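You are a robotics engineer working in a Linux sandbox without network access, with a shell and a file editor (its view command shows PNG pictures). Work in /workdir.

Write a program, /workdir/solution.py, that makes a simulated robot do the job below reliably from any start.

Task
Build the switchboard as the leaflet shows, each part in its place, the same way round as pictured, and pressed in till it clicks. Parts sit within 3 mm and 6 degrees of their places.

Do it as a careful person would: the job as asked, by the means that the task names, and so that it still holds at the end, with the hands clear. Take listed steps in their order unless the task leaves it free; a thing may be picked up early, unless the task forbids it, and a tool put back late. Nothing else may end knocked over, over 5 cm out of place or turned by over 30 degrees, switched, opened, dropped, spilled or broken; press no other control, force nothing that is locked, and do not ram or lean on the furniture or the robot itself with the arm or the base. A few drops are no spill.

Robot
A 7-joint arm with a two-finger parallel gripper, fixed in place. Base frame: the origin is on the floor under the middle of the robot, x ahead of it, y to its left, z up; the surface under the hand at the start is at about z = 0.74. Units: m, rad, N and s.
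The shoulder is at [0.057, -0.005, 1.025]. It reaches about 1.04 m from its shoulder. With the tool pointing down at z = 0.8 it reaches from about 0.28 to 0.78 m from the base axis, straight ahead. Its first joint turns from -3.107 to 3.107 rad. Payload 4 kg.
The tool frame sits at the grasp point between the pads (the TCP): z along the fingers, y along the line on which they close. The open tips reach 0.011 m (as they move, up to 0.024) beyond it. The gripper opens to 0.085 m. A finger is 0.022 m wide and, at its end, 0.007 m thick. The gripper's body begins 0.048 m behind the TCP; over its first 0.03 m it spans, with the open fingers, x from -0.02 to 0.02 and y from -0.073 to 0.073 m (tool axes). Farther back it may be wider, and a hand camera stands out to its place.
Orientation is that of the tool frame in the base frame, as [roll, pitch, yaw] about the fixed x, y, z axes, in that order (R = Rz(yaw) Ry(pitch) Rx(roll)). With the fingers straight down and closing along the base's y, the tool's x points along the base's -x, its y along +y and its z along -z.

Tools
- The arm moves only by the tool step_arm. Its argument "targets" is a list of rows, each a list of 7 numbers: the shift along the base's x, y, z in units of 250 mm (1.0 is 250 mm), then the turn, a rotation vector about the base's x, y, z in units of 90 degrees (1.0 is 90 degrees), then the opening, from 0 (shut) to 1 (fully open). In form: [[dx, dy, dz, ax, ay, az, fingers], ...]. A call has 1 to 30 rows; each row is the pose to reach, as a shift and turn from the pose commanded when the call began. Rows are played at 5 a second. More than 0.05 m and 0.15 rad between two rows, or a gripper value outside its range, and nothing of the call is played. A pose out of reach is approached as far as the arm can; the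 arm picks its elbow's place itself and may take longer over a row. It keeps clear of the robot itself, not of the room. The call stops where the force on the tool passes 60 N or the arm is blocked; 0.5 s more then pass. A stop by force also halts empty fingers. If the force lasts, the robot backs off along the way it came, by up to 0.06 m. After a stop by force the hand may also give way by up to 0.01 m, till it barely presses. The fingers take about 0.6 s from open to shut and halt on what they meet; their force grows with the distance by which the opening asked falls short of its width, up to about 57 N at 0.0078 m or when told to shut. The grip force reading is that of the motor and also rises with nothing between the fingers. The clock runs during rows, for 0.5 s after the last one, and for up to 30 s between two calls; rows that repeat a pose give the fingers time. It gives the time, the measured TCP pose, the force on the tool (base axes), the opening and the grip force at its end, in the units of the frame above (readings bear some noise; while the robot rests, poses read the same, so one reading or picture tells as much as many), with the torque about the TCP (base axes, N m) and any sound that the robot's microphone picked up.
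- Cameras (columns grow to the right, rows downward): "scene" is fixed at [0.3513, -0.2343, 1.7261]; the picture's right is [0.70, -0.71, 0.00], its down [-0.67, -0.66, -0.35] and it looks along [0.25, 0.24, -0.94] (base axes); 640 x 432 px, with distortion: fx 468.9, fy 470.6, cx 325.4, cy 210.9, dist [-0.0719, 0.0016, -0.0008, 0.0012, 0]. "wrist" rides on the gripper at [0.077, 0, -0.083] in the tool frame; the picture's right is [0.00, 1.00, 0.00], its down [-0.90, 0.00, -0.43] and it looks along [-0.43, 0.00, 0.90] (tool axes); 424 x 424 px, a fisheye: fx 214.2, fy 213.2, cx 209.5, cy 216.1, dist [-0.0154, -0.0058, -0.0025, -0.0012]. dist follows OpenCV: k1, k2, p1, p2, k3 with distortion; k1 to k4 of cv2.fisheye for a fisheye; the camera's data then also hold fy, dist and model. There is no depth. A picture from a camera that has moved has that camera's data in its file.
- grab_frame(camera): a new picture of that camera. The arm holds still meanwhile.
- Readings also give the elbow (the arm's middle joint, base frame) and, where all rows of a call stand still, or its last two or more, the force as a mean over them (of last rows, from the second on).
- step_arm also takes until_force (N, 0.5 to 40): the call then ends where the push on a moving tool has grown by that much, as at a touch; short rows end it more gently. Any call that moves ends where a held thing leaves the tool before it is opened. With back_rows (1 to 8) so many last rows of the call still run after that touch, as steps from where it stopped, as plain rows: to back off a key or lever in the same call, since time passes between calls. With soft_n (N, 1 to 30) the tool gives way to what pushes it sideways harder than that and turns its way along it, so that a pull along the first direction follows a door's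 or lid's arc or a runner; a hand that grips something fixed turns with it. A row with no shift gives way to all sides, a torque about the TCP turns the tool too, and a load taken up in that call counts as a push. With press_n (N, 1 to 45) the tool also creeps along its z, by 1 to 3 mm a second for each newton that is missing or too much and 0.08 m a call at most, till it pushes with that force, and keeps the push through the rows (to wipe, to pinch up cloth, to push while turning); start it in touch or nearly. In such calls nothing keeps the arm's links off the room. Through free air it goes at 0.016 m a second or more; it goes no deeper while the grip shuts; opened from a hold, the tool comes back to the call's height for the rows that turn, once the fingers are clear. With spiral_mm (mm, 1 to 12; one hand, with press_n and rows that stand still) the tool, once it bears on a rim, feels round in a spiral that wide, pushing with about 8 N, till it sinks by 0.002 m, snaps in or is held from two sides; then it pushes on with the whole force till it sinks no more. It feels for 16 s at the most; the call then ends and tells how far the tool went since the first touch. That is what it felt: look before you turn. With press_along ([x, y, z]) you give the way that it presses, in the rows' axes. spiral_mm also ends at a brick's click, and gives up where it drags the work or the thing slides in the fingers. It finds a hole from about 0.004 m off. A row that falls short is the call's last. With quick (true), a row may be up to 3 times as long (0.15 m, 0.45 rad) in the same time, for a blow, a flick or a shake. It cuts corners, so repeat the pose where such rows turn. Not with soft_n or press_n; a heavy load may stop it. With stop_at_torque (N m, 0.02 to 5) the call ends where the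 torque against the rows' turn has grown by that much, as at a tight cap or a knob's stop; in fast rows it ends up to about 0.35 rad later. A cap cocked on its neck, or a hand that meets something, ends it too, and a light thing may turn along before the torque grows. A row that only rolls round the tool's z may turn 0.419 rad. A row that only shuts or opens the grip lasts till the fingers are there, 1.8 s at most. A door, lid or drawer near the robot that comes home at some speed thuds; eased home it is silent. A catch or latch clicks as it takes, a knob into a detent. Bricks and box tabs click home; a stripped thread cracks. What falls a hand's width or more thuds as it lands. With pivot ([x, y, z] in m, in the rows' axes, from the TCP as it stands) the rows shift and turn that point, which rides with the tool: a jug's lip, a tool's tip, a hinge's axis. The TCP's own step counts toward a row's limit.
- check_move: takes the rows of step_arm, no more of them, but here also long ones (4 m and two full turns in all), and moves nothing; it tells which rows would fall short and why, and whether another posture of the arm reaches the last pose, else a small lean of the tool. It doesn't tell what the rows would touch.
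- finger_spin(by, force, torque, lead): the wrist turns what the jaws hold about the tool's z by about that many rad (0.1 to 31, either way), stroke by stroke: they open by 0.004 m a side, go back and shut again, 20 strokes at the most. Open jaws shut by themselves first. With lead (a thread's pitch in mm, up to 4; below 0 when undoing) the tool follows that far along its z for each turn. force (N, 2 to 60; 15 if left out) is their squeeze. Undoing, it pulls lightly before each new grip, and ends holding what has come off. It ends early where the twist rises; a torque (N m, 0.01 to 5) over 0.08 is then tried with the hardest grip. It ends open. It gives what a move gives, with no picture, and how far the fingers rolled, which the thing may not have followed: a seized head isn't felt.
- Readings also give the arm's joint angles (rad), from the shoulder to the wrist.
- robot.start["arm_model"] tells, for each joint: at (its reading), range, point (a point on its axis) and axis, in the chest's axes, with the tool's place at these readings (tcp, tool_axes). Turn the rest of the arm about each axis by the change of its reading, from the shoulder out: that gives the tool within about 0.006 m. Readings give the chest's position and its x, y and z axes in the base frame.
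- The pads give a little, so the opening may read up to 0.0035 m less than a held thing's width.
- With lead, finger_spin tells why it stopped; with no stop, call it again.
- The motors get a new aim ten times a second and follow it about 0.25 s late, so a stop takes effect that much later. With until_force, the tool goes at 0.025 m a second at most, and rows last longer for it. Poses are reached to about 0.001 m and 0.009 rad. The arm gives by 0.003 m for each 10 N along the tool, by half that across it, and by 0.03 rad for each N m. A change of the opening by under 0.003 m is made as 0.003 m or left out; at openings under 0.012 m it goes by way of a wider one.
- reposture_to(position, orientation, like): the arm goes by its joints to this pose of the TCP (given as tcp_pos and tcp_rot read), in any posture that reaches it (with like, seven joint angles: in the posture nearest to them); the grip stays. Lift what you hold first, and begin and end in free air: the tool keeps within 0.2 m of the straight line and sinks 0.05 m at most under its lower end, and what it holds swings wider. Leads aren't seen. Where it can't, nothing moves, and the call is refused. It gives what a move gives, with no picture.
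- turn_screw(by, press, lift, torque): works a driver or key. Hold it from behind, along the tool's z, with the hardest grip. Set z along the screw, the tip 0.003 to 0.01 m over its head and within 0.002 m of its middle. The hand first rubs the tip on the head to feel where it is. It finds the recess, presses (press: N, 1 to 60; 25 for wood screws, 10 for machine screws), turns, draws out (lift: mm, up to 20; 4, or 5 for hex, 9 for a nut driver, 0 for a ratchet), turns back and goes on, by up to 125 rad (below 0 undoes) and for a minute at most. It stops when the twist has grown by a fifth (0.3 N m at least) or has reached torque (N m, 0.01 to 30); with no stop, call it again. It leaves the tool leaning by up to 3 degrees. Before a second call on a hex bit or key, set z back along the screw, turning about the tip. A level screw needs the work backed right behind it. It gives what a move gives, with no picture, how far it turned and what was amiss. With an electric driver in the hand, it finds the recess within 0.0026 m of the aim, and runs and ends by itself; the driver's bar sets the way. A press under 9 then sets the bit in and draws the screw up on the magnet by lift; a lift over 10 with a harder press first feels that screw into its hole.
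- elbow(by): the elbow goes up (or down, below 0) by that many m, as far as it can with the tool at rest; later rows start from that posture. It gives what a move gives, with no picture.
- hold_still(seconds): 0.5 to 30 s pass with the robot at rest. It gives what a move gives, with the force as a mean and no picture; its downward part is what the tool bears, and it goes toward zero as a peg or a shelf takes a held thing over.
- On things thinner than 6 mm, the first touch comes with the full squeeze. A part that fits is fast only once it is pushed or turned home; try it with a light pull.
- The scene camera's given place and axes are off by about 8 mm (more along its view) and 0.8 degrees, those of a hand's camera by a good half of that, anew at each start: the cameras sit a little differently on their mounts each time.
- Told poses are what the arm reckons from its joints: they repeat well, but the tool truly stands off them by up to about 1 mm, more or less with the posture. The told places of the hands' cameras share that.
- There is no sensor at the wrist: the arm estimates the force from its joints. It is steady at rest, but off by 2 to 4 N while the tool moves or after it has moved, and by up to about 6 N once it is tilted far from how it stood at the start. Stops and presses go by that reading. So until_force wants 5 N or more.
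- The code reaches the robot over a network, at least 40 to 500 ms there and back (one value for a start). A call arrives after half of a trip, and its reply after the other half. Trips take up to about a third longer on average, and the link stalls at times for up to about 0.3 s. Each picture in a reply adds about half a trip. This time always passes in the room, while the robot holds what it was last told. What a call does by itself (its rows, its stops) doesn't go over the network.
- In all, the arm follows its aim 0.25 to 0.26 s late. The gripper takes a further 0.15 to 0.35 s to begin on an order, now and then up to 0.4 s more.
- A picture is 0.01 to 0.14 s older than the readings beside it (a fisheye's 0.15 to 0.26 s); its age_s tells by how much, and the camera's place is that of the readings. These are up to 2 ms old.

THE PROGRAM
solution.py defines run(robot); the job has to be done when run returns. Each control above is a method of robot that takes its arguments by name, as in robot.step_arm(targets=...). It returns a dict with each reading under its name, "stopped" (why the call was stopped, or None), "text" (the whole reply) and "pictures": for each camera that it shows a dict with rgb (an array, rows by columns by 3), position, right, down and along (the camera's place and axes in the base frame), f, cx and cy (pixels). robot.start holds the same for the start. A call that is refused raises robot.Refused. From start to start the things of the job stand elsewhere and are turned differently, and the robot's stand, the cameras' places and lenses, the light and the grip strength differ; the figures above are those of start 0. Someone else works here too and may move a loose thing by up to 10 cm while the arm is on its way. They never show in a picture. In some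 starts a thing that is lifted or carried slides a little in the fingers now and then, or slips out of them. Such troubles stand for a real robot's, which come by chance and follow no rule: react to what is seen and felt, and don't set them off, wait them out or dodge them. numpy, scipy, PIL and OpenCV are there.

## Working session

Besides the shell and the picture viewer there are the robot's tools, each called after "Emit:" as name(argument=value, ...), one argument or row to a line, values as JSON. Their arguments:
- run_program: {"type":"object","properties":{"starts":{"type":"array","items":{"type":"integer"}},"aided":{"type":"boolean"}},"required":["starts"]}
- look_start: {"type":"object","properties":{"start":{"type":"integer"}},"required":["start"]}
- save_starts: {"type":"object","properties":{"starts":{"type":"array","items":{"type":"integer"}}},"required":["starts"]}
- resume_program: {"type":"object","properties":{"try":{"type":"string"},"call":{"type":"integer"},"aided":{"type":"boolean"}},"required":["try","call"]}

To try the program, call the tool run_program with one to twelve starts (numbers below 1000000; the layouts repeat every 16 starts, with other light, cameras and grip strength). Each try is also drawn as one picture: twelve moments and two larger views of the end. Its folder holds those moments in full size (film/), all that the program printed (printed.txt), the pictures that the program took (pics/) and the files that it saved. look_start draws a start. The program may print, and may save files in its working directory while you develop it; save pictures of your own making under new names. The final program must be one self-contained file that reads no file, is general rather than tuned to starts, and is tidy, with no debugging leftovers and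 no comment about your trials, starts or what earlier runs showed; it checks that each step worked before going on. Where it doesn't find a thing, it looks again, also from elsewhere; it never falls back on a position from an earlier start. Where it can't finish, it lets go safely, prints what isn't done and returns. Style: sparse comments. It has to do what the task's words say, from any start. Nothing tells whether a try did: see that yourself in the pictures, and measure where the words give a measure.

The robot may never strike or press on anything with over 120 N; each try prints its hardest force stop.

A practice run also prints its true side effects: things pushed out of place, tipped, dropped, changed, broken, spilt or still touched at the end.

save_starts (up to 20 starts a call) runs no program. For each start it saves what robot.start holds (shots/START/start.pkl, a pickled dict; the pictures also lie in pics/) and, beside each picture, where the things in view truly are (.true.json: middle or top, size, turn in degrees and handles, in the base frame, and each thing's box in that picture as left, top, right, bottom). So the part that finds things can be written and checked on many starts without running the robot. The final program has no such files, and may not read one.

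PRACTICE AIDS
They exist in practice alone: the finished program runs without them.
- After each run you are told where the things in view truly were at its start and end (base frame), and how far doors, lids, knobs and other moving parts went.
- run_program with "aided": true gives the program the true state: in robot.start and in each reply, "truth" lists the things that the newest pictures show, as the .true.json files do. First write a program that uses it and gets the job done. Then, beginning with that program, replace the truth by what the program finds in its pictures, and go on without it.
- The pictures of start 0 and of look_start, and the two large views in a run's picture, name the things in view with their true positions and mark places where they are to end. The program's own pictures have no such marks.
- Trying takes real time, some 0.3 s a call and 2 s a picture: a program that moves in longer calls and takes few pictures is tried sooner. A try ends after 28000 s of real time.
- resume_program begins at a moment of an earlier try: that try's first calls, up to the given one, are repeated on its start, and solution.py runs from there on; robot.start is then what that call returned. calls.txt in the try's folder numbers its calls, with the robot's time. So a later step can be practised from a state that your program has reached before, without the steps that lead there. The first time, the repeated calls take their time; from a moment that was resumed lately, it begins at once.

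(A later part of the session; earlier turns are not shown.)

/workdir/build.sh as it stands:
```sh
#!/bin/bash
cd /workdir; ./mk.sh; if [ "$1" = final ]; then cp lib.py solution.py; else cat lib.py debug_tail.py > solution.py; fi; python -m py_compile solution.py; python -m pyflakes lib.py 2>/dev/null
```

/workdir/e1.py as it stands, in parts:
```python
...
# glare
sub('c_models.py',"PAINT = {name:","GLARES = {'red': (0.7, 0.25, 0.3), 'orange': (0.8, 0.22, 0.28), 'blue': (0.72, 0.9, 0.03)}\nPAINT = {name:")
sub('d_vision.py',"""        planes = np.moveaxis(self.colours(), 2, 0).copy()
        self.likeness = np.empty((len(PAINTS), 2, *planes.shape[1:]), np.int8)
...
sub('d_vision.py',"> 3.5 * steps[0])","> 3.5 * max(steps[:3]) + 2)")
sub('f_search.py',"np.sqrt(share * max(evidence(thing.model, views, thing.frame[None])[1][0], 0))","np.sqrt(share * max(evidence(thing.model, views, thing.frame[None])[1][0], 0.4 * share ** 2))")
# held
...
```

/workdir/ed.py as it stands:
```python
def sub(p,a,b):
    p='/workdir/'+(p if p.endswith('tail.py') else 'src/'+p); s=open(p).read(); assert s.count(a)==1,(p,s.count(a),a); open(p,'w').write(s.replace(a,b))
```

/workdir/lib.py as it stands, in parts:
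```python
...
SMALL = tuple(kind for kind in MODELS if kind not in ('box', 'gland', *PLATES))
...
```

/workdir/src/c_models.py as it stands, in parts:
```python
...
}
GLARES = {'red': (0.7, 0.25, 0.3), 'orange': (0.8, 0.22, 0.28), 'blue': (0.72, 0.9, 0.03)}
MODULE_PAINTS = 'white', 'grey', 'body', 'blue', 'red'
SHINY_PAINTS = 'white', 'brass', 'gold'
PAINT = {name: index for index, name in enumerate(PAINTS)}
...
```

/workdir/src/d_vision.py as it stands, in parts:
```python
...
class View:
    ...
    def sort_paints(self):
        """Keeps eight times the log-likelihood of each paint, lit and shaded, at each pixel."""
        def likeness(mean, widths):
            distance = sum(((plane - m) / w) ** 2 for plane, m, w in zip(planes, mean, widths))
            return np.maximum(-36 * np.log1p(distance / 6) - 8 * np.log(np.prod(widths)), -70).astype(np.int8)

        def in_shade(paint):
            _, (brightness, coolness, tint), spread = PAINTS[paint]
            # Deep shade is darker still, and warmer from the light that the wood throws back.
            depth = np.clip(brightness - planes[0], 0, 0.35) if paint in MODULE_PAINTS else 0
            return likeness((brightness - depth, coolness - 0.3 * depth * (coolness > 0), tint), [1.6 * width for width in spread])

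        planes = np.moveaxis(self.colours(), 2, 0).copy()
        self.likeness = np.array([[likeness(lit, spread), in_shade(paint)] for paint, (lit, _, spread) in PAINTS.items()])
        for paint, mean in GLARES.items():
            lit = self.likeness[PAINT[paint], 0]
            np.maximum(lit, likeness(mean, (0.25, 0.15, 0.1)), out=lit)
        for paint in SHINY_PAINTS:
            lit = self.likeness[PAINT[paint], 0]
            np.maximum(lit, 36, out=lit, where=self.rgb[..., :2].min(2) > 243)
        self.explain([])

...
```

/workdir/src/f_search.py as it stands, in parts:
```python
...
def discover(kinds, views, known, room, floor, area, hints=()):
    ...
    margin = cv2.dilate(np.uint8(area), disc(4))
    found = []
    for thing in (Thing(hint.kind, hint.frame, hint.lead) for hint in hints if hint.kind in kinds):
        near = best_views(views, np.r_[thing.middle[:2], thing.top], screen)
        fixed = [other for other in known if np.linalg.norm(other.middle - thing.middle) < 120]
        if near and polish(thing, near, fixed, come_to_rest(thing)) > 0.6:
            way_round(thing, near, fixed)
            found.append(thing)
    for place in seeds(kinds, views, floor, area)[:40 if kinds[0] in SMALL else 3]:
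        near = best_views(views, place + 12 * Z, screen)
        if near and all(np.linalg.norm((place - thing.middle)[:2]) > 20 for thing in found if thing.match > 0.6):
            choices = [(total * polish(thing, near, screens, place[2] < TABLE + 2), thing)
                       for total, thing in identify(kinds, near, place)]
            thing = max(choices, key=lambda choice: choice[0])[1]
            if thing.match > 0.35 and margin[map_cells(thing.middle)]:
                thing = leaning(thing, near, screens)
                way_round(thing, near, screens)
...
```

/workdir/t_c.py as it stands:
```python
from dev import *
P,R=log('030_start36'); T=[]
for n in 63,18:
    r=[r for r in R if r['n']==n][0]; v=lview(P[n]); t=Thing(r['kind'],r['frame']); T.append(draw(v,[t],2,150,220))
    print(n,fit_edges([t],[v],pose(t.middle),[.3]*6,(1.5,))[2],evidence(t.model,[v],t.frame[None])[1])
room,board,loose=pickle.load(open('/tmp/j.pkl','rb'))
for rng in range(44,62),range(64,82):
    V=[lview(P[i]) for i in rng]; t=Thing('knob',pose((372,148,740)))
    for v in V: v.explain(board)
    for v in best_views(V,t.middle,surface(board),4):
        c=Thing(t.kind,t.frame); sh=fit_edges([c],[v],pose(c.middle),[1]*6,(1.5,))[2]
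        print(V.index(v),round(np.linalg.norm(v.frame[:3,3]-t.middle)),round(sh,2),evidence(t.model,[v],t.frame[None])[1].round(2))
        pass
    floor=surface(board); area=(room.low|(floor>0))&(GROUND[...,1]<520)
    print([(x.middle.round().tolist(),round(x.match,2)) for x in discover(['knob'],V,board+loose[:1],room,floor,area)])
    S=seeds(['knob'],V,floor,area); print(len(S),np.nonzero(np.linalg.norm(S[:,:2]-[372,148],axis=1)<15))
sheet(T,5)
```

```bash
cd /workdir; export OMP_NUM_THREADS=1 OPENBLAS_NUM_THREADS=1; cat > /tmp/e.py <<'EOF'
from ed import sub
sub('d_vision.py', """        for paint in SHINY_PAINTS:
            lit = self.likeness[PAINT[paint], 0]
            np.maximum(lit, 36, out=lit, where=self.rgb[..., :2].min(2) > 243)
""", """        level = self.rgb[..., :2].min(2)
        for paint in SHINY_PAINTS:
            lit = self.likeness[PAINT[paint], 0]
            np.maximum(lit, 38, out=lit, where=level > max(0.92 * level.max(), 215))
""")
sub('c_models.py', "'blue': (0.72, 0.9, 0.03)}", "'blue': (0.72, 0.9, 0.03), 'rim': (0.05, 0.3, -0.05)}")
EOF
python /tmp/e.py; ./mk.sh; python t_c.py; bash tf.sh
```

```text
63 0.5326484 [0.2]
18 0.419388 [0.11]
2 262 0.65 [0.4]
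17 271 0.8 [0.61]
9 291 0.72 [0.59]
16 351 0.65 [0.3]
[([372.0, 147.0, 748.0], np.float32(0.61)), ([435.0, -460.0, 755.0], np.float32(0.55)), ([667.0, 526.0, 748.0], np.float32(0.51))]
64 (array([0]),)
2 263 0.71 [0.52]
17 271 0.8 [0.6]
9 322 0.65 [0.36]
16 351 0.53 [0.48]
[([372.0, 148.0, 749.0], np.float32(0.63)), ([667.0, 526.0, 748.0], np.float32(0.47))]
58 (array([0]),)
16 t 1 1 11 box [(0.88, 0)] 91 81 87 86 85 80 80 78 77 76 73 70 58 MISS []
42 t 1 1 10 box [(0.91, 1)] 91 83 90 88 86 84 82 [dimmer [709 175] 82 tilt 1 yaw 40 ~fan dimmer module 1 0 130.0] 81 80 78 73 73 MISS [('fan dimmer module', [0.711, 0.175, 0.761])]
17 t 1 1 12 box [(0.87, 0)] 82 82 82 82 80 78 77 77 75 74 72 71 66 [socket [582 444] 50 tilt 1 yaw -89] MISS []
19 t 1 1 11 box [(0.93, 0)] 94 93 90 88 88 87 86 85 83 82 82 75 69 [socket [582 445] 49 tilt 1 yaw -88] MISS []
27 t 1 1 10 box [(0.93, 0)] 93 81 92 90 88 86 86 86 83 83 82 81 74 MISS []
34 t 1 1 12 box [(0.79, 4)] 87 78 82 81 81 80 77 74 74 74 73 63 58 MISS []
37 t 1 1 11 box [(0.83, 0)] 85 80 79 74 73 73 72 69 67 67 65 63 51 MISS []
23 t 1 1 12 box [(0.88, 0)] 91 75 86 83 83 82 78 77 76 75 74 68 53 [socket [582 444] 46 tilt 0 yaw -89] MISS []
25 t 1 1 11 box [(0.91, 0)] 92 86 89 87 86 85 83 81 81 80 78 72 67 MISS []
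29 t 1 1 12 box [(0.93, 0)] 91 91 87 85 84 82 82 82 81 81 76 74 73 [socket [583 444] 49 tilt 1 yaw -90] [socket [505 443] 44 tilt 0 yaw 89] [dimmer [505 503] 41 tilt 0 yaw 1] MISS []
36 t 1 2 12 box [(0.9, 0)] 87 87 83 82 82 [dimmer [ 700 -322] 82 tilt 1 yaw -159 ~fan dimmer module 1 0 -69.0] 78 78 76 75 75 74 59 [socket [581 444] 46 tilt 0 yaw -89] MISS [('fan dimmer module', [0.7, -0.323, 0.761])]
38 t 1 1 11 box [(0.9, 0)] 90 88 [dimmer [ 709 -244] 86 tilt 1 yaw 177 ~fan dimmer module 1 0 87.0] 84 82 82 81 79 79 78 78 76 70 [socket [582 444] 46 tilt 1 yaw -89] MISS [('fan dimmer module', [0.71, -0.245, 0.761])]
40 t 1 1 11 box [(0.92, 0)] 92 90 88 87 86 86 86 85 83 83 79 73 68 MISS []
44 t 1 1 11 box [(0.92, 1)] 88 87 91 90 85 85 85 83 82 81 80 79 73 [socket [584 445] 47 tilt 0 yaw -89] [dimmer [522 466] 38 tilt 0 yaw -130] MISS []
47 t 1 1 10 box [(0.9, 0)] 92 92 90 88 88 88 86 85 85 84 83 82 72 MISS []
```

```bash
cd /workdir; cat > /tmp/e.py <<'EOF'
from ed import sub
sub('f_search.py', "[:40 if kinds[0] in SMALL else 3]", "[:60 if kinds[0] in SMALL else 3]")
EOF
python /tmp/e.py; ./build.sh; sed -n '/def pick/,/def carry/p' src/i_job.py
```

```text
    def pick(self, thing, grip):
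        """Grips a part and lifts it; False if a closer look calls for another plan."""
        arm = self.arm
        if not self.reach(thing, grip):
            return False
        frame, grasp = thing.frame, thing.frame @ grip.tool
        try:
            self.locate(thing)
            distance, angle = gap(thing.frame @ grip.tool, grasp)
            if distance > 7 or angle > 12:
                return False
            thing.frame = frame
            arm.fingers(0)
            if not (0.6 * grip.width if grip.skew else grip.width - 4.5) < arm.width < grip.width + 3:
                arm.fingers(grip.opening)
                self.planner.failed.append(grasp)
                raise Lost(f'the grip on the {thing.kind} failed')
            self.in_hand = inverse(arm.tcp) @ thing.frame
            self.in_hand[1, 3] = inverse(grip.tool)[1, 3]
            self.held, arm.holding = thing, True
            return True
        finally:
            self.withdraw()

    def carry(self, goal, then):
```

Emit:
run_program(
  starts=[56,57,58,59,60,61,62,63],
  aided=true,
)

```text
start 56: the program ran to its end; ended at 958 s after 507 calls; force stops 3, the hardest at 60 N; side effects: none; picture: runs/031_start56/film.png
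truly, at the start (base frame, m): module frame middle [0.51, 0.015, 0.752], turned -164.0 degrees; light switch module middle [0.727, 0.337, 0.751], turned -122.0 degrees; light switch module middle [0.736, 0.171, 0.757], turned -70.0 degrees; light switch module middle [0.745, -0.122, 0.751], turned 37.0 degrees; light switch module middle [0.871, -0.216, 0.751], turned -73.0 degrees; fan dimmer module middle [0.675, -0.141, 0.761], turned -154.0 degrees; pilot lamp module middle [0.715, 0.238, 0.757], turned -59.0 degrees; fuse module middle [0.736, 0.036, 0.757], turned -87.0 degrees; bell push module middle [0.713, -0.045, 0.757], turned -93.0 degrees; light switch module middle [0.788, -0.302, 0.751], turned 94.0 degrees; socket module middle [0.727, 0.109, 0.756], turned -72.0 degrees; dimmer knob middle [0.701, -0.311, 0.747], turned 6.0 degrees; cover plate middle [0.52, -0.214, 0.754], turned -85.0 degrees; plate rest middle [0.572, -0.01, 0.745], turned -90.0 degrees; plate rest middle [0.52, -0.214, 0.745], turned -85.0 degrees
truly, at the end (base frame, m): module frame middle [0.575, 0.2, 0.781], turned -90.0 degrees; light switch module middle [0.611, 0.211, 0.783], turned -90.0 degrees; light switch module middle [0.611, 0.234, 0.783], turned -90.0 degrees; light switch module middle [0.611, 0.256, 0.783], turned -91.0 degrees; light switch module middle [0.539, 0.189, 0.783], turned -90.0 degrees; fan dimmer module middle [0.611, 0.155, 0.786], turned 90.0 degrees; pilot lamp module middle [0.539, 0.257, 0.782], turned -90.0 degrees; fuse module middle [0.539, 0.234, 0.782], turned 90.0 degrees; bell push module middle [0.539, 0.212, 0.783], turned -90.0 degrees; light switch module middle [0.611, 0.189, 0.783], turned -90.0 degrees; socket module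 middle [0.539, 0.155, 0.781], turned -90.0 degrees; dimmer knob middle [0.611, 0.155, 0.805], turned -82.0 degrees; cover plate middle [0.575, 0.2, 0.789], turned 90.0 degrees; plate rest middle [0.572, -0.01, 0.745], turned -90.0 degrees; plate rest middle [0.519, -0.214, 0.745], turned -85.0 degrees; inlet elbow middle [0.517, 0.382, 0.77], turned -90.0 degrees
frame: clicked in
switch: clicked in
switch: clicked in
switch: clicked in
switch: clicked in
dimmer: clicked in
bell push: clicked in
fuse: clicked in
lamp: clicked in
socket: clicked in
switch: clicked in
cover: clicked in
knob: clicked in
robot 958s real 1024s cpu 73s pics 75 rss 335

start 57: the program ran to its end; ended at 1295 s after 681 calls; force stops 0; side effects: none; picture: runs/031_start57/film.png
truly, at the start (base frame, m): module frame middle [0.554, 0.005, 0.754], turned -91.0 degrees; light switch module middle [0.76, 0.019, 0.751], turned -173.0 degrees; light switch module middle [0.712, 0.294, 0.751], turned 149.0 degrees; light switch module middle [0.715, 0.076, 0.751], turned -89.0 degrees; light switch module middle [0.735, -0.223, 0.757], turned -53.0 degrees; fan dimmer module middle [0.74, -0.119, 0.761], turned -69.0 degrees; pilot lamp module middle [0.698, 0.216, 0.751], turned -84.0 degrees; fuse module middle [0.719, 0.129, 0.751], turned 90.0 degrees; bell push module middle [0.759, -0.307, 0.751], turned 167.0 degrees; light switch module middle [0.68, -0.005, 0.751], turned 177.0 degrees; socket module middle [0.8, 0.376, 0.756], turned -148.0 degrees; dimmer knob middle [0.633, -0.292, 0.747], turned 23.0 degrees; cover plate middle [0.428, -0.216, 0.753], turned 179.0 degrees; plate rest middle [0.554, 0.005, 0.745], turned -91.0 degrees; plate rest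 middle [0.509, -0.224, 0.745], turned -104.0 degrees; switchboard leaflet middle [0.884, 0.06, 0.873], turned -90.0 degrees
truly, at the end (base frame, m): light switch module middle [0.611, 0.212, 0.783], turned -90.0 degrees; light switch module middle [0.539, 0.189, 0.783], turned -90.0 degrees; light switch module middle [0.611, 0.234, 0.783], turned -90.0 degrees; light switch module middle [0.611, 0.189, 0.783], turned -90.0 degrees; fan dimmer module middle [0.611, 0.155, 0.786], turned 90.0 degrees; pilot lamp module middle [0.539, 0.256, 0.782], turned -90.0 degrees; fuse module middle [0.539, 0.234, 0.782], turned -90.0 degrees; bell push module middle [0.539, 0.211, 0.783], turned -90.0 degrees; light switch module middle [0.611, 0.257, 0.783], turned -90.0 degrees; socket module middle [0.539, 0.155, 0.781], turned -90.0 degrees; dimmer knob middle [0.611, 0.155, 0.805], turned 34.0 degrees; cover plate middle [0.575, 0.2, 0.789], turned 90.0 degrees; plate rest middle [0.554, 0.005, 0.745], turned -91.0 degrees; plate rest middle [0.509, -0.224, 0.745], turned -104.0 degrees; inlet elbow middle [0.517, 0.382, 0.77], turned -90.0 degrees
frame: clicked in
trying again: the part left the fingers
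switch: clicked in
switch: clicked in
switch: clicked in
switch: clicked in
dimmer: clicked in
trying again: the part left the fingers
bell push: clicked in
fuse: clicked in
lamp: clicked in
socket: clicked in
switch: clicked in
cover: clicked in
knob: clicked in
robot 1295s real 1241s cpu 122s pics 126 rss 286

start 58: the program ran to its end; ended at 1253 s after 649 calls; force stops 0; side effects: none; picture: runs/031_start58/film.png
truly, at the start (base frame, m): module frame middle [0.549, -0.009, 0.754], turned -87.0 degrees; light switch module middle [0.715, 0.306, 0.751], turned -76.0 degrees; light switch module middle [0.626, 0.315, 0.751], turned 103.0 degrees; light switch module middle [0.73, 0.006, 0.751], turned -177.0 degrees; light switch module middle [0.9, -0.208, 0.751], turned 170.0 degrees; fan dimmer module middle [0.711, 0.175, 0.761], turned 130.0 degrees; pilot lamp module middle [0.805, 0.409, 0.751], turned -138.0 degrees; fuse module middle [0.728, -0.271, 0.751], turned -7.0 degrees; bell push module middle [0.665, -0.023, 0.751], turned 2.0 degrees; light switch module middle [0.688, -0.155, 0.751], turned 131.0 degrees; socket module middle [0.699, 0.083, 0.756], turned -174.0 degrees; dimmer knob middle [0.784, -0.207, 0.747], turned 139.0 degrees; cover plate middle [0.545, -0.223, 0.754], turned -95.0 degrees; plate rest middle [0.549, -0.009, 0.745], turned -87.0 degrees; plate rest middle [0.545, -0.223, 0.745], turned -95.0 degrees; switchboard leaflet middle [0.878, 0.079, 0.873], turned -90.0 degrees
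truly, at the end (base frame, m): light switch module middle [0.611, 0.189, 0.783], turned -90.0 degrees; light switch module middle [0.611, 0.256, 0.783], turned -90.0 degrees; light switch module middle [0.611, 0.211, 0.783], turned -90.0 degrees; light switch module middle [0.539, 0.189, 0.783], turned -90.0 degrees; fan dimmer module middle [0.611, 0.155, 0.786], turned -90.0 degrees; pilot lamp module middle [0.539, 0.256, 0.782], turned 90.0 degrees; fuse module middle [0.539, 0.234, 0.782], turned 90.0 degrees; bell push module middle [0.539, 0.211, 0.783], turned -90.0 degrees; light switch module middle [0.611, 0.234, 0.783], turned -90.0 degrees; socket module middle [0.539, 0.155, 0.781], turned -90.0 degrees; dimmer knob middle [0.611, 0.155, 0.805], turned -106.0 degrees; cover plate middle [0.575, 0.2, 0.789], turned 90.0 degrees; plate rest middle [0.549, -0.009, 0.745], turned -87.0 degrees; plate rest middle [0.545, -0.223, 0.745], turned -95.0 degrees; inlet elbow middle [0.517, 0.382, 0.77], turned -90.0 degrees
trying again: the part left the fingers
frame: clicked in
switch: clicked in
switch: clicked in
switch: clicked in
switch: clicked in
dimmer: clicked in
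bell push: clicked in
fuse: clicked in
lamp: clicked in
socket: clicked in
switch: clicked in
cover: clicked in
knob: clicked in
robot 1253s real 1221s cpu 107s pics 108 rss 502

start 59: the program ran to its end; ended at 1255 s after 608 calls; force stops 0; side effects: none; picture: runs/031_start59/film.png
truly, at the start (base frame, m): module frame middle [0.559, 0.002, 0.754], turned 94.0 degrees; light switch module middle [0.766, 0.337, 0.751], turned -150.0 degrees; light switch module middle [0.719, 0.21, 0.751], turned 116.0 degrees; light switch module middle [0.76, 0.007, 0.751], turned -178.0 degrees; light switch module middle [0.691, -0.084, 0.751], turned 47.0 degrees; fan dimmer module middle [0.683, -0.172, 0.761], turned -85.0 degrees; pilot lamp module middle [0.738, 0.272, 0.751], turned -99.0 degrees; fuse module middle [0.727, 0.059, 0.757], turned -80.0 degrees; bell push module middle [0.69, -0.009, 0.751], turned 111.0 degrees; light switch module middle [0.692, -0.253, 0.751], turned 35.0 degrees; socket module middle [0.714, 0.12, 0.756], turned 137.0 degrees; dimmer knob middle [0.832, -0.212, 0.747], turned -47.0 degrees; cover plate middle [0.445, -0.233, 0.749], turned 146.0 degrees; inlet elbow middle [0.517, 0.382, 0.77], turned -90.0 degrees; plate rest middle [0.572, -0.01, 0.745], turned -90.0 degrees; filter spout middle [0.623, 0.373, 0.828], turned -90.0 degrees
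truly, at the end (base frame, m): light switch module middle [0.539, 0.189, 0.783], turned -90.0 degrees; light switch module middle [0.611, 0.234, 0.783], turned -89.0 degrees; light switch module middle [0.611, 0.212, 0.783], turned -90.0 degrees; light switch module middle [0.611, 0.257, 0.783], turned -90.0 degrees; fan dimmer module middle [0.611, 0.155, 0.786], turned -90.0 degrees; pilot lamp module middle [0.539, 0.256, 0.782], turned -90.0 degrees; fuse module middle [0.539, 0.234, 0.782], turned -90.0 degrees; bell push module middle [0.539, 0.211, 0.783], turned -90.0 degrees; light switch module middle [0.611, 0.189, 0.783], turned -90.0 degrees; socket module middle [0.539, 0.155, 0.781], turned -90.0 degrees; dimmer knob middle [0.611, 0.155, 0.805], turned 13.0 degrees; cover plate middle [0.575, 0.2, 0.789], turned 90.0 degrees; plate rest middle [0.572, -0.01, 0.745], turned -90.0 degrees; plate rest middle [0.572, -0.22, 0.745], turned -90.0 degrees; inlet elbow middle [0.517, 0.382, 0.77], turned -90.0 degrees
frame: clicked in
switch: clicked in
trying again: the grip on the switch failed
switch: clicked in
switch: clicked in
switch: clicked in
dimmer: clicked in
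bell push: clicked in
fuse: clicked in
lamp: clicked in
socket: clicked in
switch: clicked in
cover: clicked in
knob: clicked in
robot 1255s real 1205s cpu 98s pics 102 rss 326

start 60: the program ran to its end; ended at 1517 s after 668 calls; force stops 1, the hardest at 60 N; side effects: none; picture: runs/031_start60/film.png
truly, at the start (base frame, m): module frame middle [0.549, -0.083, 0.752], turned 86.0 degrees; light switch module middle [0.743, 0.057, 0.751], turned 162.0 degrees; light switch module middle [0.792, 0.224, 0.751], turned -44.0 degrees; light switch module middle [0.749, -0.12, 0.751], turned 69.0 degrees; light switch module middle [0.799, -0.3, 0.751], turned -173.0 degrees; fan dimmer module middle [0.688, -0.24, 0.761], turned 26.0 degrees; pilot lamp module middle [0.733, 0.128, 0.751], turned 61.0 degrees; fuse module middle [0.729, -0.058, 0.757], turned -101.0 degrees; bell push module middle [0.685, -0.151, 0.751], turned 129.0 degrees; light switch module middle [0.708, -0.313, 0.751], turned -15.0 degrees; socket module middle [0.677, 0.035, 0.756], turned -82.0 degrees; dimmer knob middle [0.683, -0.378, 0.747], turned 3.0 degrees; cover plate middle [0.475, -0.324, 0.752], turned -1.0 degrees; plate rest middle [0.572, -0.11, 0.745], turned -90.0 degrees; plate rest middle [0.572, -0.32, 0.745], turned -90.0 degrees; switchboard leaflet middle [0.884, -0.04, 0.873], turned -90.0 degrees
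truly, at the end (base frame, m): module frame middle [0.575, 0.1, 0.781], turned -90.0 degrees; light switch module middle [0.611, 0.156, 0.783], turned -90.0 degrees; light switch module middle [0.611, 0.089, 0.783], turned -90.0 degrees; light switch module middle [0.611, 0.134, 0.783], turned -90.0 degrees; light switch module middle [0.539, 0.089, 0.783], turned -90.0 degrees; fan dimmer module middle [0.611, 0.055, 0.786], turned -90.0 degrees; pilot lamp module middle [0.539, 0.156, 0.782], turned -90.0 degrees; fuse module middle [0.539, 0.134, 0.782], turned -91.0 degrees; bell push module middle [0.539, 0.111, 0.783], turned -91.0 degrees; light switch module middle [0.611, 0.111, 0.783], turned -90.0 degrees; socket module middle [0.539, 0.055, 0.781], turned -90.0 degrees; dimmer knob middle [0.611, 0.055, 0.805], turned -140.0 degrees; cover plate middle [0.575, 0.1, 0.789], turned -90.0 degrees; plate rest middle [0.572, -0.11, 0.745], turned -90.0 degrees; inlet elbow middle [0.517, 0.282, 0.77], turned -90.0 degrees; filter spout middle [0.623, 0.273, 0.828], turned -90.0 degrees
frame: clicked in
switch: clicked in
switch: clicked in
switch: clicked in
switch: clicked in
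dimmer: clicked in
trying again: the part left the fingers
bell push: clicked in
fuse: clicked in
lamp: clicked in
trying again: the part left the fingers
socket: clicked in
switch: clicked in
cover: clicked in
knob: clicked in
robot 1517s real 1455s cpu 138s pics 120 rss 271

start 61: the program ran to its end; ended at 1063 s after 567 calls; force stops 0; side effects: none; picture: runs/031_start61/film.png
truly, at the start (base frame, m): module frame middle [0.469, -0.105, 0.751], turned -81.0 degrees; light switch module middle [0.763, 0.249, 0.751], turned 72.0 degrees; light switch module middle [0.729, 0.072, 0.751], turned -108.0 degrees; light switch module middle [0.705, -0.16, 0.757], turned -113.0 degrees; light switch module middle [0.7, -0.298, 0.757], turned -58.0 degrees; fan dimmer module middle [0.807, -0.406, 0.761], turned 0.0 degrees; pilot lamp module middle [0.699, 0.204, 0.751], turned -177.0 degrees; fuse module middle [0.731, -0.047, 0.757], turned -86.0 degrees; bell push module middle [0.698, 0.137, 0.751], turned 131.0 degrees; light switch module middle [0.682, -0.235, 0.751], turned -11.0 degrees; socket module middle [0.725, 0.006, 0.756], turned -86.0 degrees; dimmer knob middle [0.848, -0.312, 0.747], turned 140.0 degrees; cover plate middle [0.491, -0.333, 0.752], turned -103.0 degrees; plate rest middle [0.572, -0.11, 0.745], turned -90.0 degrees; inlet elbow middle [0.517, 0.282, 0.77], turned -90.0 degrees; filter spout middle [0.623, 0.273, 0.828], turned -90.0 degrees
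truly, at the end (base frame, m): module frame middle [0.575, 0.1, 0.781], turned -90.0 degrees; light switch module middle [0.539, 0.089, 0.783], turned -90.0 degrees; light switch module middle [0.611, 0.111, 0.783], turned -90.0 degrees; light switch module middle [0.611, 0.134, 0.783], turned -90.0 degrees; light switch module middle [0.611, 0.089, 0.783], turned -90.0 degrees; fan dimmer module middle [0.611, 0.055, 0.786], turned -90.0 degrees; pilot lamp module middle [0.539, 0.156, 0.782], turned -90.0 degrees; fuse module middle [0.539, 0.134, 0.782], turned -90.0 degrees; bell push module middle [0.539, 0.111, 0.783], turned -90.0 degrees; light switch module middle [0.611, 0.156, 0.783], turned -91.0 degrees; socket module middle [0.539, 0.055, 0.781], turned -90.0 degrees; dimmer knob middle [0.611, 0.055, 0.805], turned -25.0 degrees; cover plate middle [0.575, 0.1, 0.789], turned -90.0 degrees; plate rest middle [0.572, -0.11, 0.745], turned -90.0 degrees; inlet elbow middle [0.517, 0.282, 0.77], turned -90.0 degrees; filter spout middle [0.623, 0.273, 0.828], turned -90.0 degrees
frame: clicked in
switch: clicked in
switch: clicked in
switch: clicked in
switch: clicked in
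dimmer: clicked in
bell push: clicked in
fuse: clicked in
lamp: clicked in
socket: clicked in
switch: clicked in
trying again: the part left the fingers
cover: clicked in
knob: clicked in
robot 1063s real 1095s cpu 80s pics 97 rss 287

start 62: the program ran to its end; ended at 1376 s after 584 calls; force stops 0; side effects: none; picture: runs/031_start62/film.png
truly, at the start (base frame, m): module frame middle [0.464, 0.047, 0.75], turned -171.0 degrees; light switch module middle [0.775, 0.441, 0.751], turned -45.0 degrees; light switch module middle [0.737, 0.27, 0.751], turned 111.0 degrees; light switch module middle [0.753, 0.048, 0.751], turned 54.0 degrees; light switch module middle [0.847, -0.215, 0.751], turned 121.0 degrees; fan dimmer module middle [0.702, -0.132, 0.761], turned -57.0 degrees; pilot lamp module middle [0.704, 0.334, 0.751], turned 168.0 degrees; fuse module middle [0.74, 0.109, 0.751], turned 124.0 degrees; bell push module middle [0.696, -0.027, 0.751], turned -168.0 degrees; light switch module middle [0.677, 0.084, 0.751], turned -90.0 degrees; socket module middle [0.743, 0.183, 0.756], turned -86.0 degrees; dimmer knob middle [0.735, -0.209, 0.747], turned -9.0 degrees; cover plate middle [0.497, -0.178, 0.754], turned 71.0 degrees; plate rest middle [0.572, 0.04, 0.745], turned -90.0 degrees; plate rest middle [0.548, -0.168, 0.745], turned -92.0 degrees
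truly, at the end (base frame, m): module frame middle [0.575, 0.25, 0.781], turned -90.0 degrees; light switch module middle [0.539, 0.239, 0.783], turned -90.0 degrees; light switch module middle [0.611, 0.261, 0.783], turned -90.0 degrees; light switch module middle [0.611, 0.284, 0.783], turned -90.0 degrees; light switch module middle [0.611, 0.239, 0.783], turned -90.0 degrees; fan dimmer module middle [0.611, 0.205, 0.786], turned -90.0 degrees; pilot lamp module middle [0.539, 0.307, 0.782], turned 90.0 degrees; fuse module middle [0.539, 0.284, 0.782], turned -90.0 degrees; bell push module middle [0.539, 0.262, 0.783], turned -90.0 degrees; light switch module middle [0.611, 0.306, 0.783], turned -90.0 degrees; socket module middle [0.539, 0.205, 0.781], turned -90.0 degrees; dimmer knob middle [0.611, 0.205, 0.805], turned -120.0 degrees; cover plate middle [0.575, 0.25, 0.789], turned -90.0 degrees; plate rest middle [0.572, 0.04, 0.745], turned -90.0 degrees; plate rest middle [0.549, -0.168, 0.745], turned -92.0 degrees
frame: clicked in
switch: clicked in
switch: clicked in
switch: clicked in
switch: clicked in
dimmer: clicked in
bell push: clicked in
fuse: clicked in
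lamp: clicked in
socket: clicked in
switch: clicked in
cover: clicked in
knob: clicked in
robot 1376s real 1307s cpu 82s pics 87 rss 267

start 63: the program ran to its end; ended at 1176 s after 554 calls; force stops 0; side effects: none; picture: runs/031_start63/film.png
truly, at the start (base frame, m): module frame middle [0.397, -0.015, 0.754], turned 84.0 degrees; light switch module middle [0.849, 0.307, 0.751], turned -102.0 degrees; light switch module middle [0.69, 0.301, 0.751], turned -106.0 degrees; light switch module middle [0.73, 0.053, 0.751], turned 12.0 degrees; light switch module middle [0.689, -0.279, 0.751], turned 139.0 degrees; fan dimmer module middle [0.687, -0.16, 0.761], turned -82.0 degrees; pilot lamp module middle [0.707, 0.229, 0.751], turned 71.0 degrees; fuse module middle [0.665, 0.085, 0.757], turned -76.0 degrees; bell push module middle [0.721, -0.034, 0.757], turned -90.0 degrees; light switch module middle [0.786, -0.23, 0.751], turned 108.0 degrees; socket module middle [0.639, 0.012, 0.756], turned -89.0 degrees; dimmer knob middle [0.851, -0.276, 0.747], turned 31.0 degrees; cover plate middle [0.477, -0.269, 0.75], turned 4.0 degrees; plate rest middle [0.572, -0.22, 0.745], turned -90.0 degrees; plate rest middle [0.446, -0.004, 0.745], turned -89.0 degrees
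truly, at the end (base frame, m): light switch module middle [0.539, 0.189, 0.783], turned -90.0 degrees; light switch module middle [0.611, 0.211, 0.783], turned -90.0 degrees; light switch module middle [0.611, 0.256, 0.783], turned -90.0 degrees; light switch module middle [0.611, 0.234, 0.783], turned -91.0 degrees; fan dimmer module middle [0.611, 0.155, 0.786], turned 90.0 degrees; pilot lamp module middle [0.539, 0.257, 0.782], turned -89.0 degrees; fuse module middle [0.539, 0.234, 0.782], turned -90.0 degrees; bell push module middle [0.539, 0.212, 0.783], turned -90.0 degrees; light switch module middle [0.611, 0.189, 0.783], turned -90.0 degrees; socket module middle [0.539, 0.155, 0.781], turned -90.0 degrees; dimmer knob middle [0.611, 0.155, 0.805], turned 153.0 degrees; cover plate middle [0.575, 0.2, 0.789], turned -90.0 degrees; plate rest middle [0.446, -0.004, 0.745], turned -89.0 degrees; plate rest middle [0.572, -0.22, 0.745], turned -90.0 degrees; inlet elbow middle [0.517, 0.382, 0.77], turned -90.0 degrees
frame: clicked in
switch: clicked in
switch: clicked in
switch: clicked in
switch: clicked in
dimmer: clicked in
bell push: clicked in
fuse: clicked in
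lamp: clicked in
socket: clicked in
switch: clicked in
cover: clicked in
knob: clicked in
robot 1176s real 1158s cpu 82s pics 83 rss 304
```

```bash
cd /workdir; for r in runs/031_*; do echo $r; grep "!!\|##" $r/trace.txt | grep -v "heard: snap$\|heard: click$\|travel !! Trouble the part\|60 N" | cut -c1-150; done
```

```text
runs/031_start56
runs/031_start57
 194.3  ## stopped stopped in row 4: the held thing left the tool; the commanded pose is now the measured one
 194.3 pick !! Trouble the part left the fingers
 696.2   ## heard: thud
 696.2   ## stopped stopped in row 11: the held thing left the tool; the commanded pose is now the measured one
 696.2 lay !! Trouble the part left the fingers
runs/031_start58
 102.8  ## stopped stopped in row 4: the held thing left the tool; the commanded pose is now the measured one
 102.8 pick !! Trouble the part left the fingers
runs/031_start59
 268.4 pick !! Lost the grip on the switch failed
runs/031_start60
 714.4   ## stopped stopped in row 12: the held thing left the tool; the commanded pose is now the measured one
 714.4 lay !! Trouble the part left the fingers
 716.3  travel !! NoWay no way there
 725.0  travel !! NoWay no way there
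1114.0  feel !! Trouble the part left the fingers
1114.0 lay !! Trouble the part left the fingers
1115.8  travel !! NoWay no way there
1115.8  travel !! NoWay no way there
1115.8  travel !! NoWay no way there
runs/031_start61
 886.1   ## stopped stopped in row 1: the held thing left the tool; the commanded pose is now the measured one
 886.1  feel !! Trouble the part left the fingers
 886.1 insert !! Trouble the part left the fingers
runs/031_start62
runs/031_start63
```

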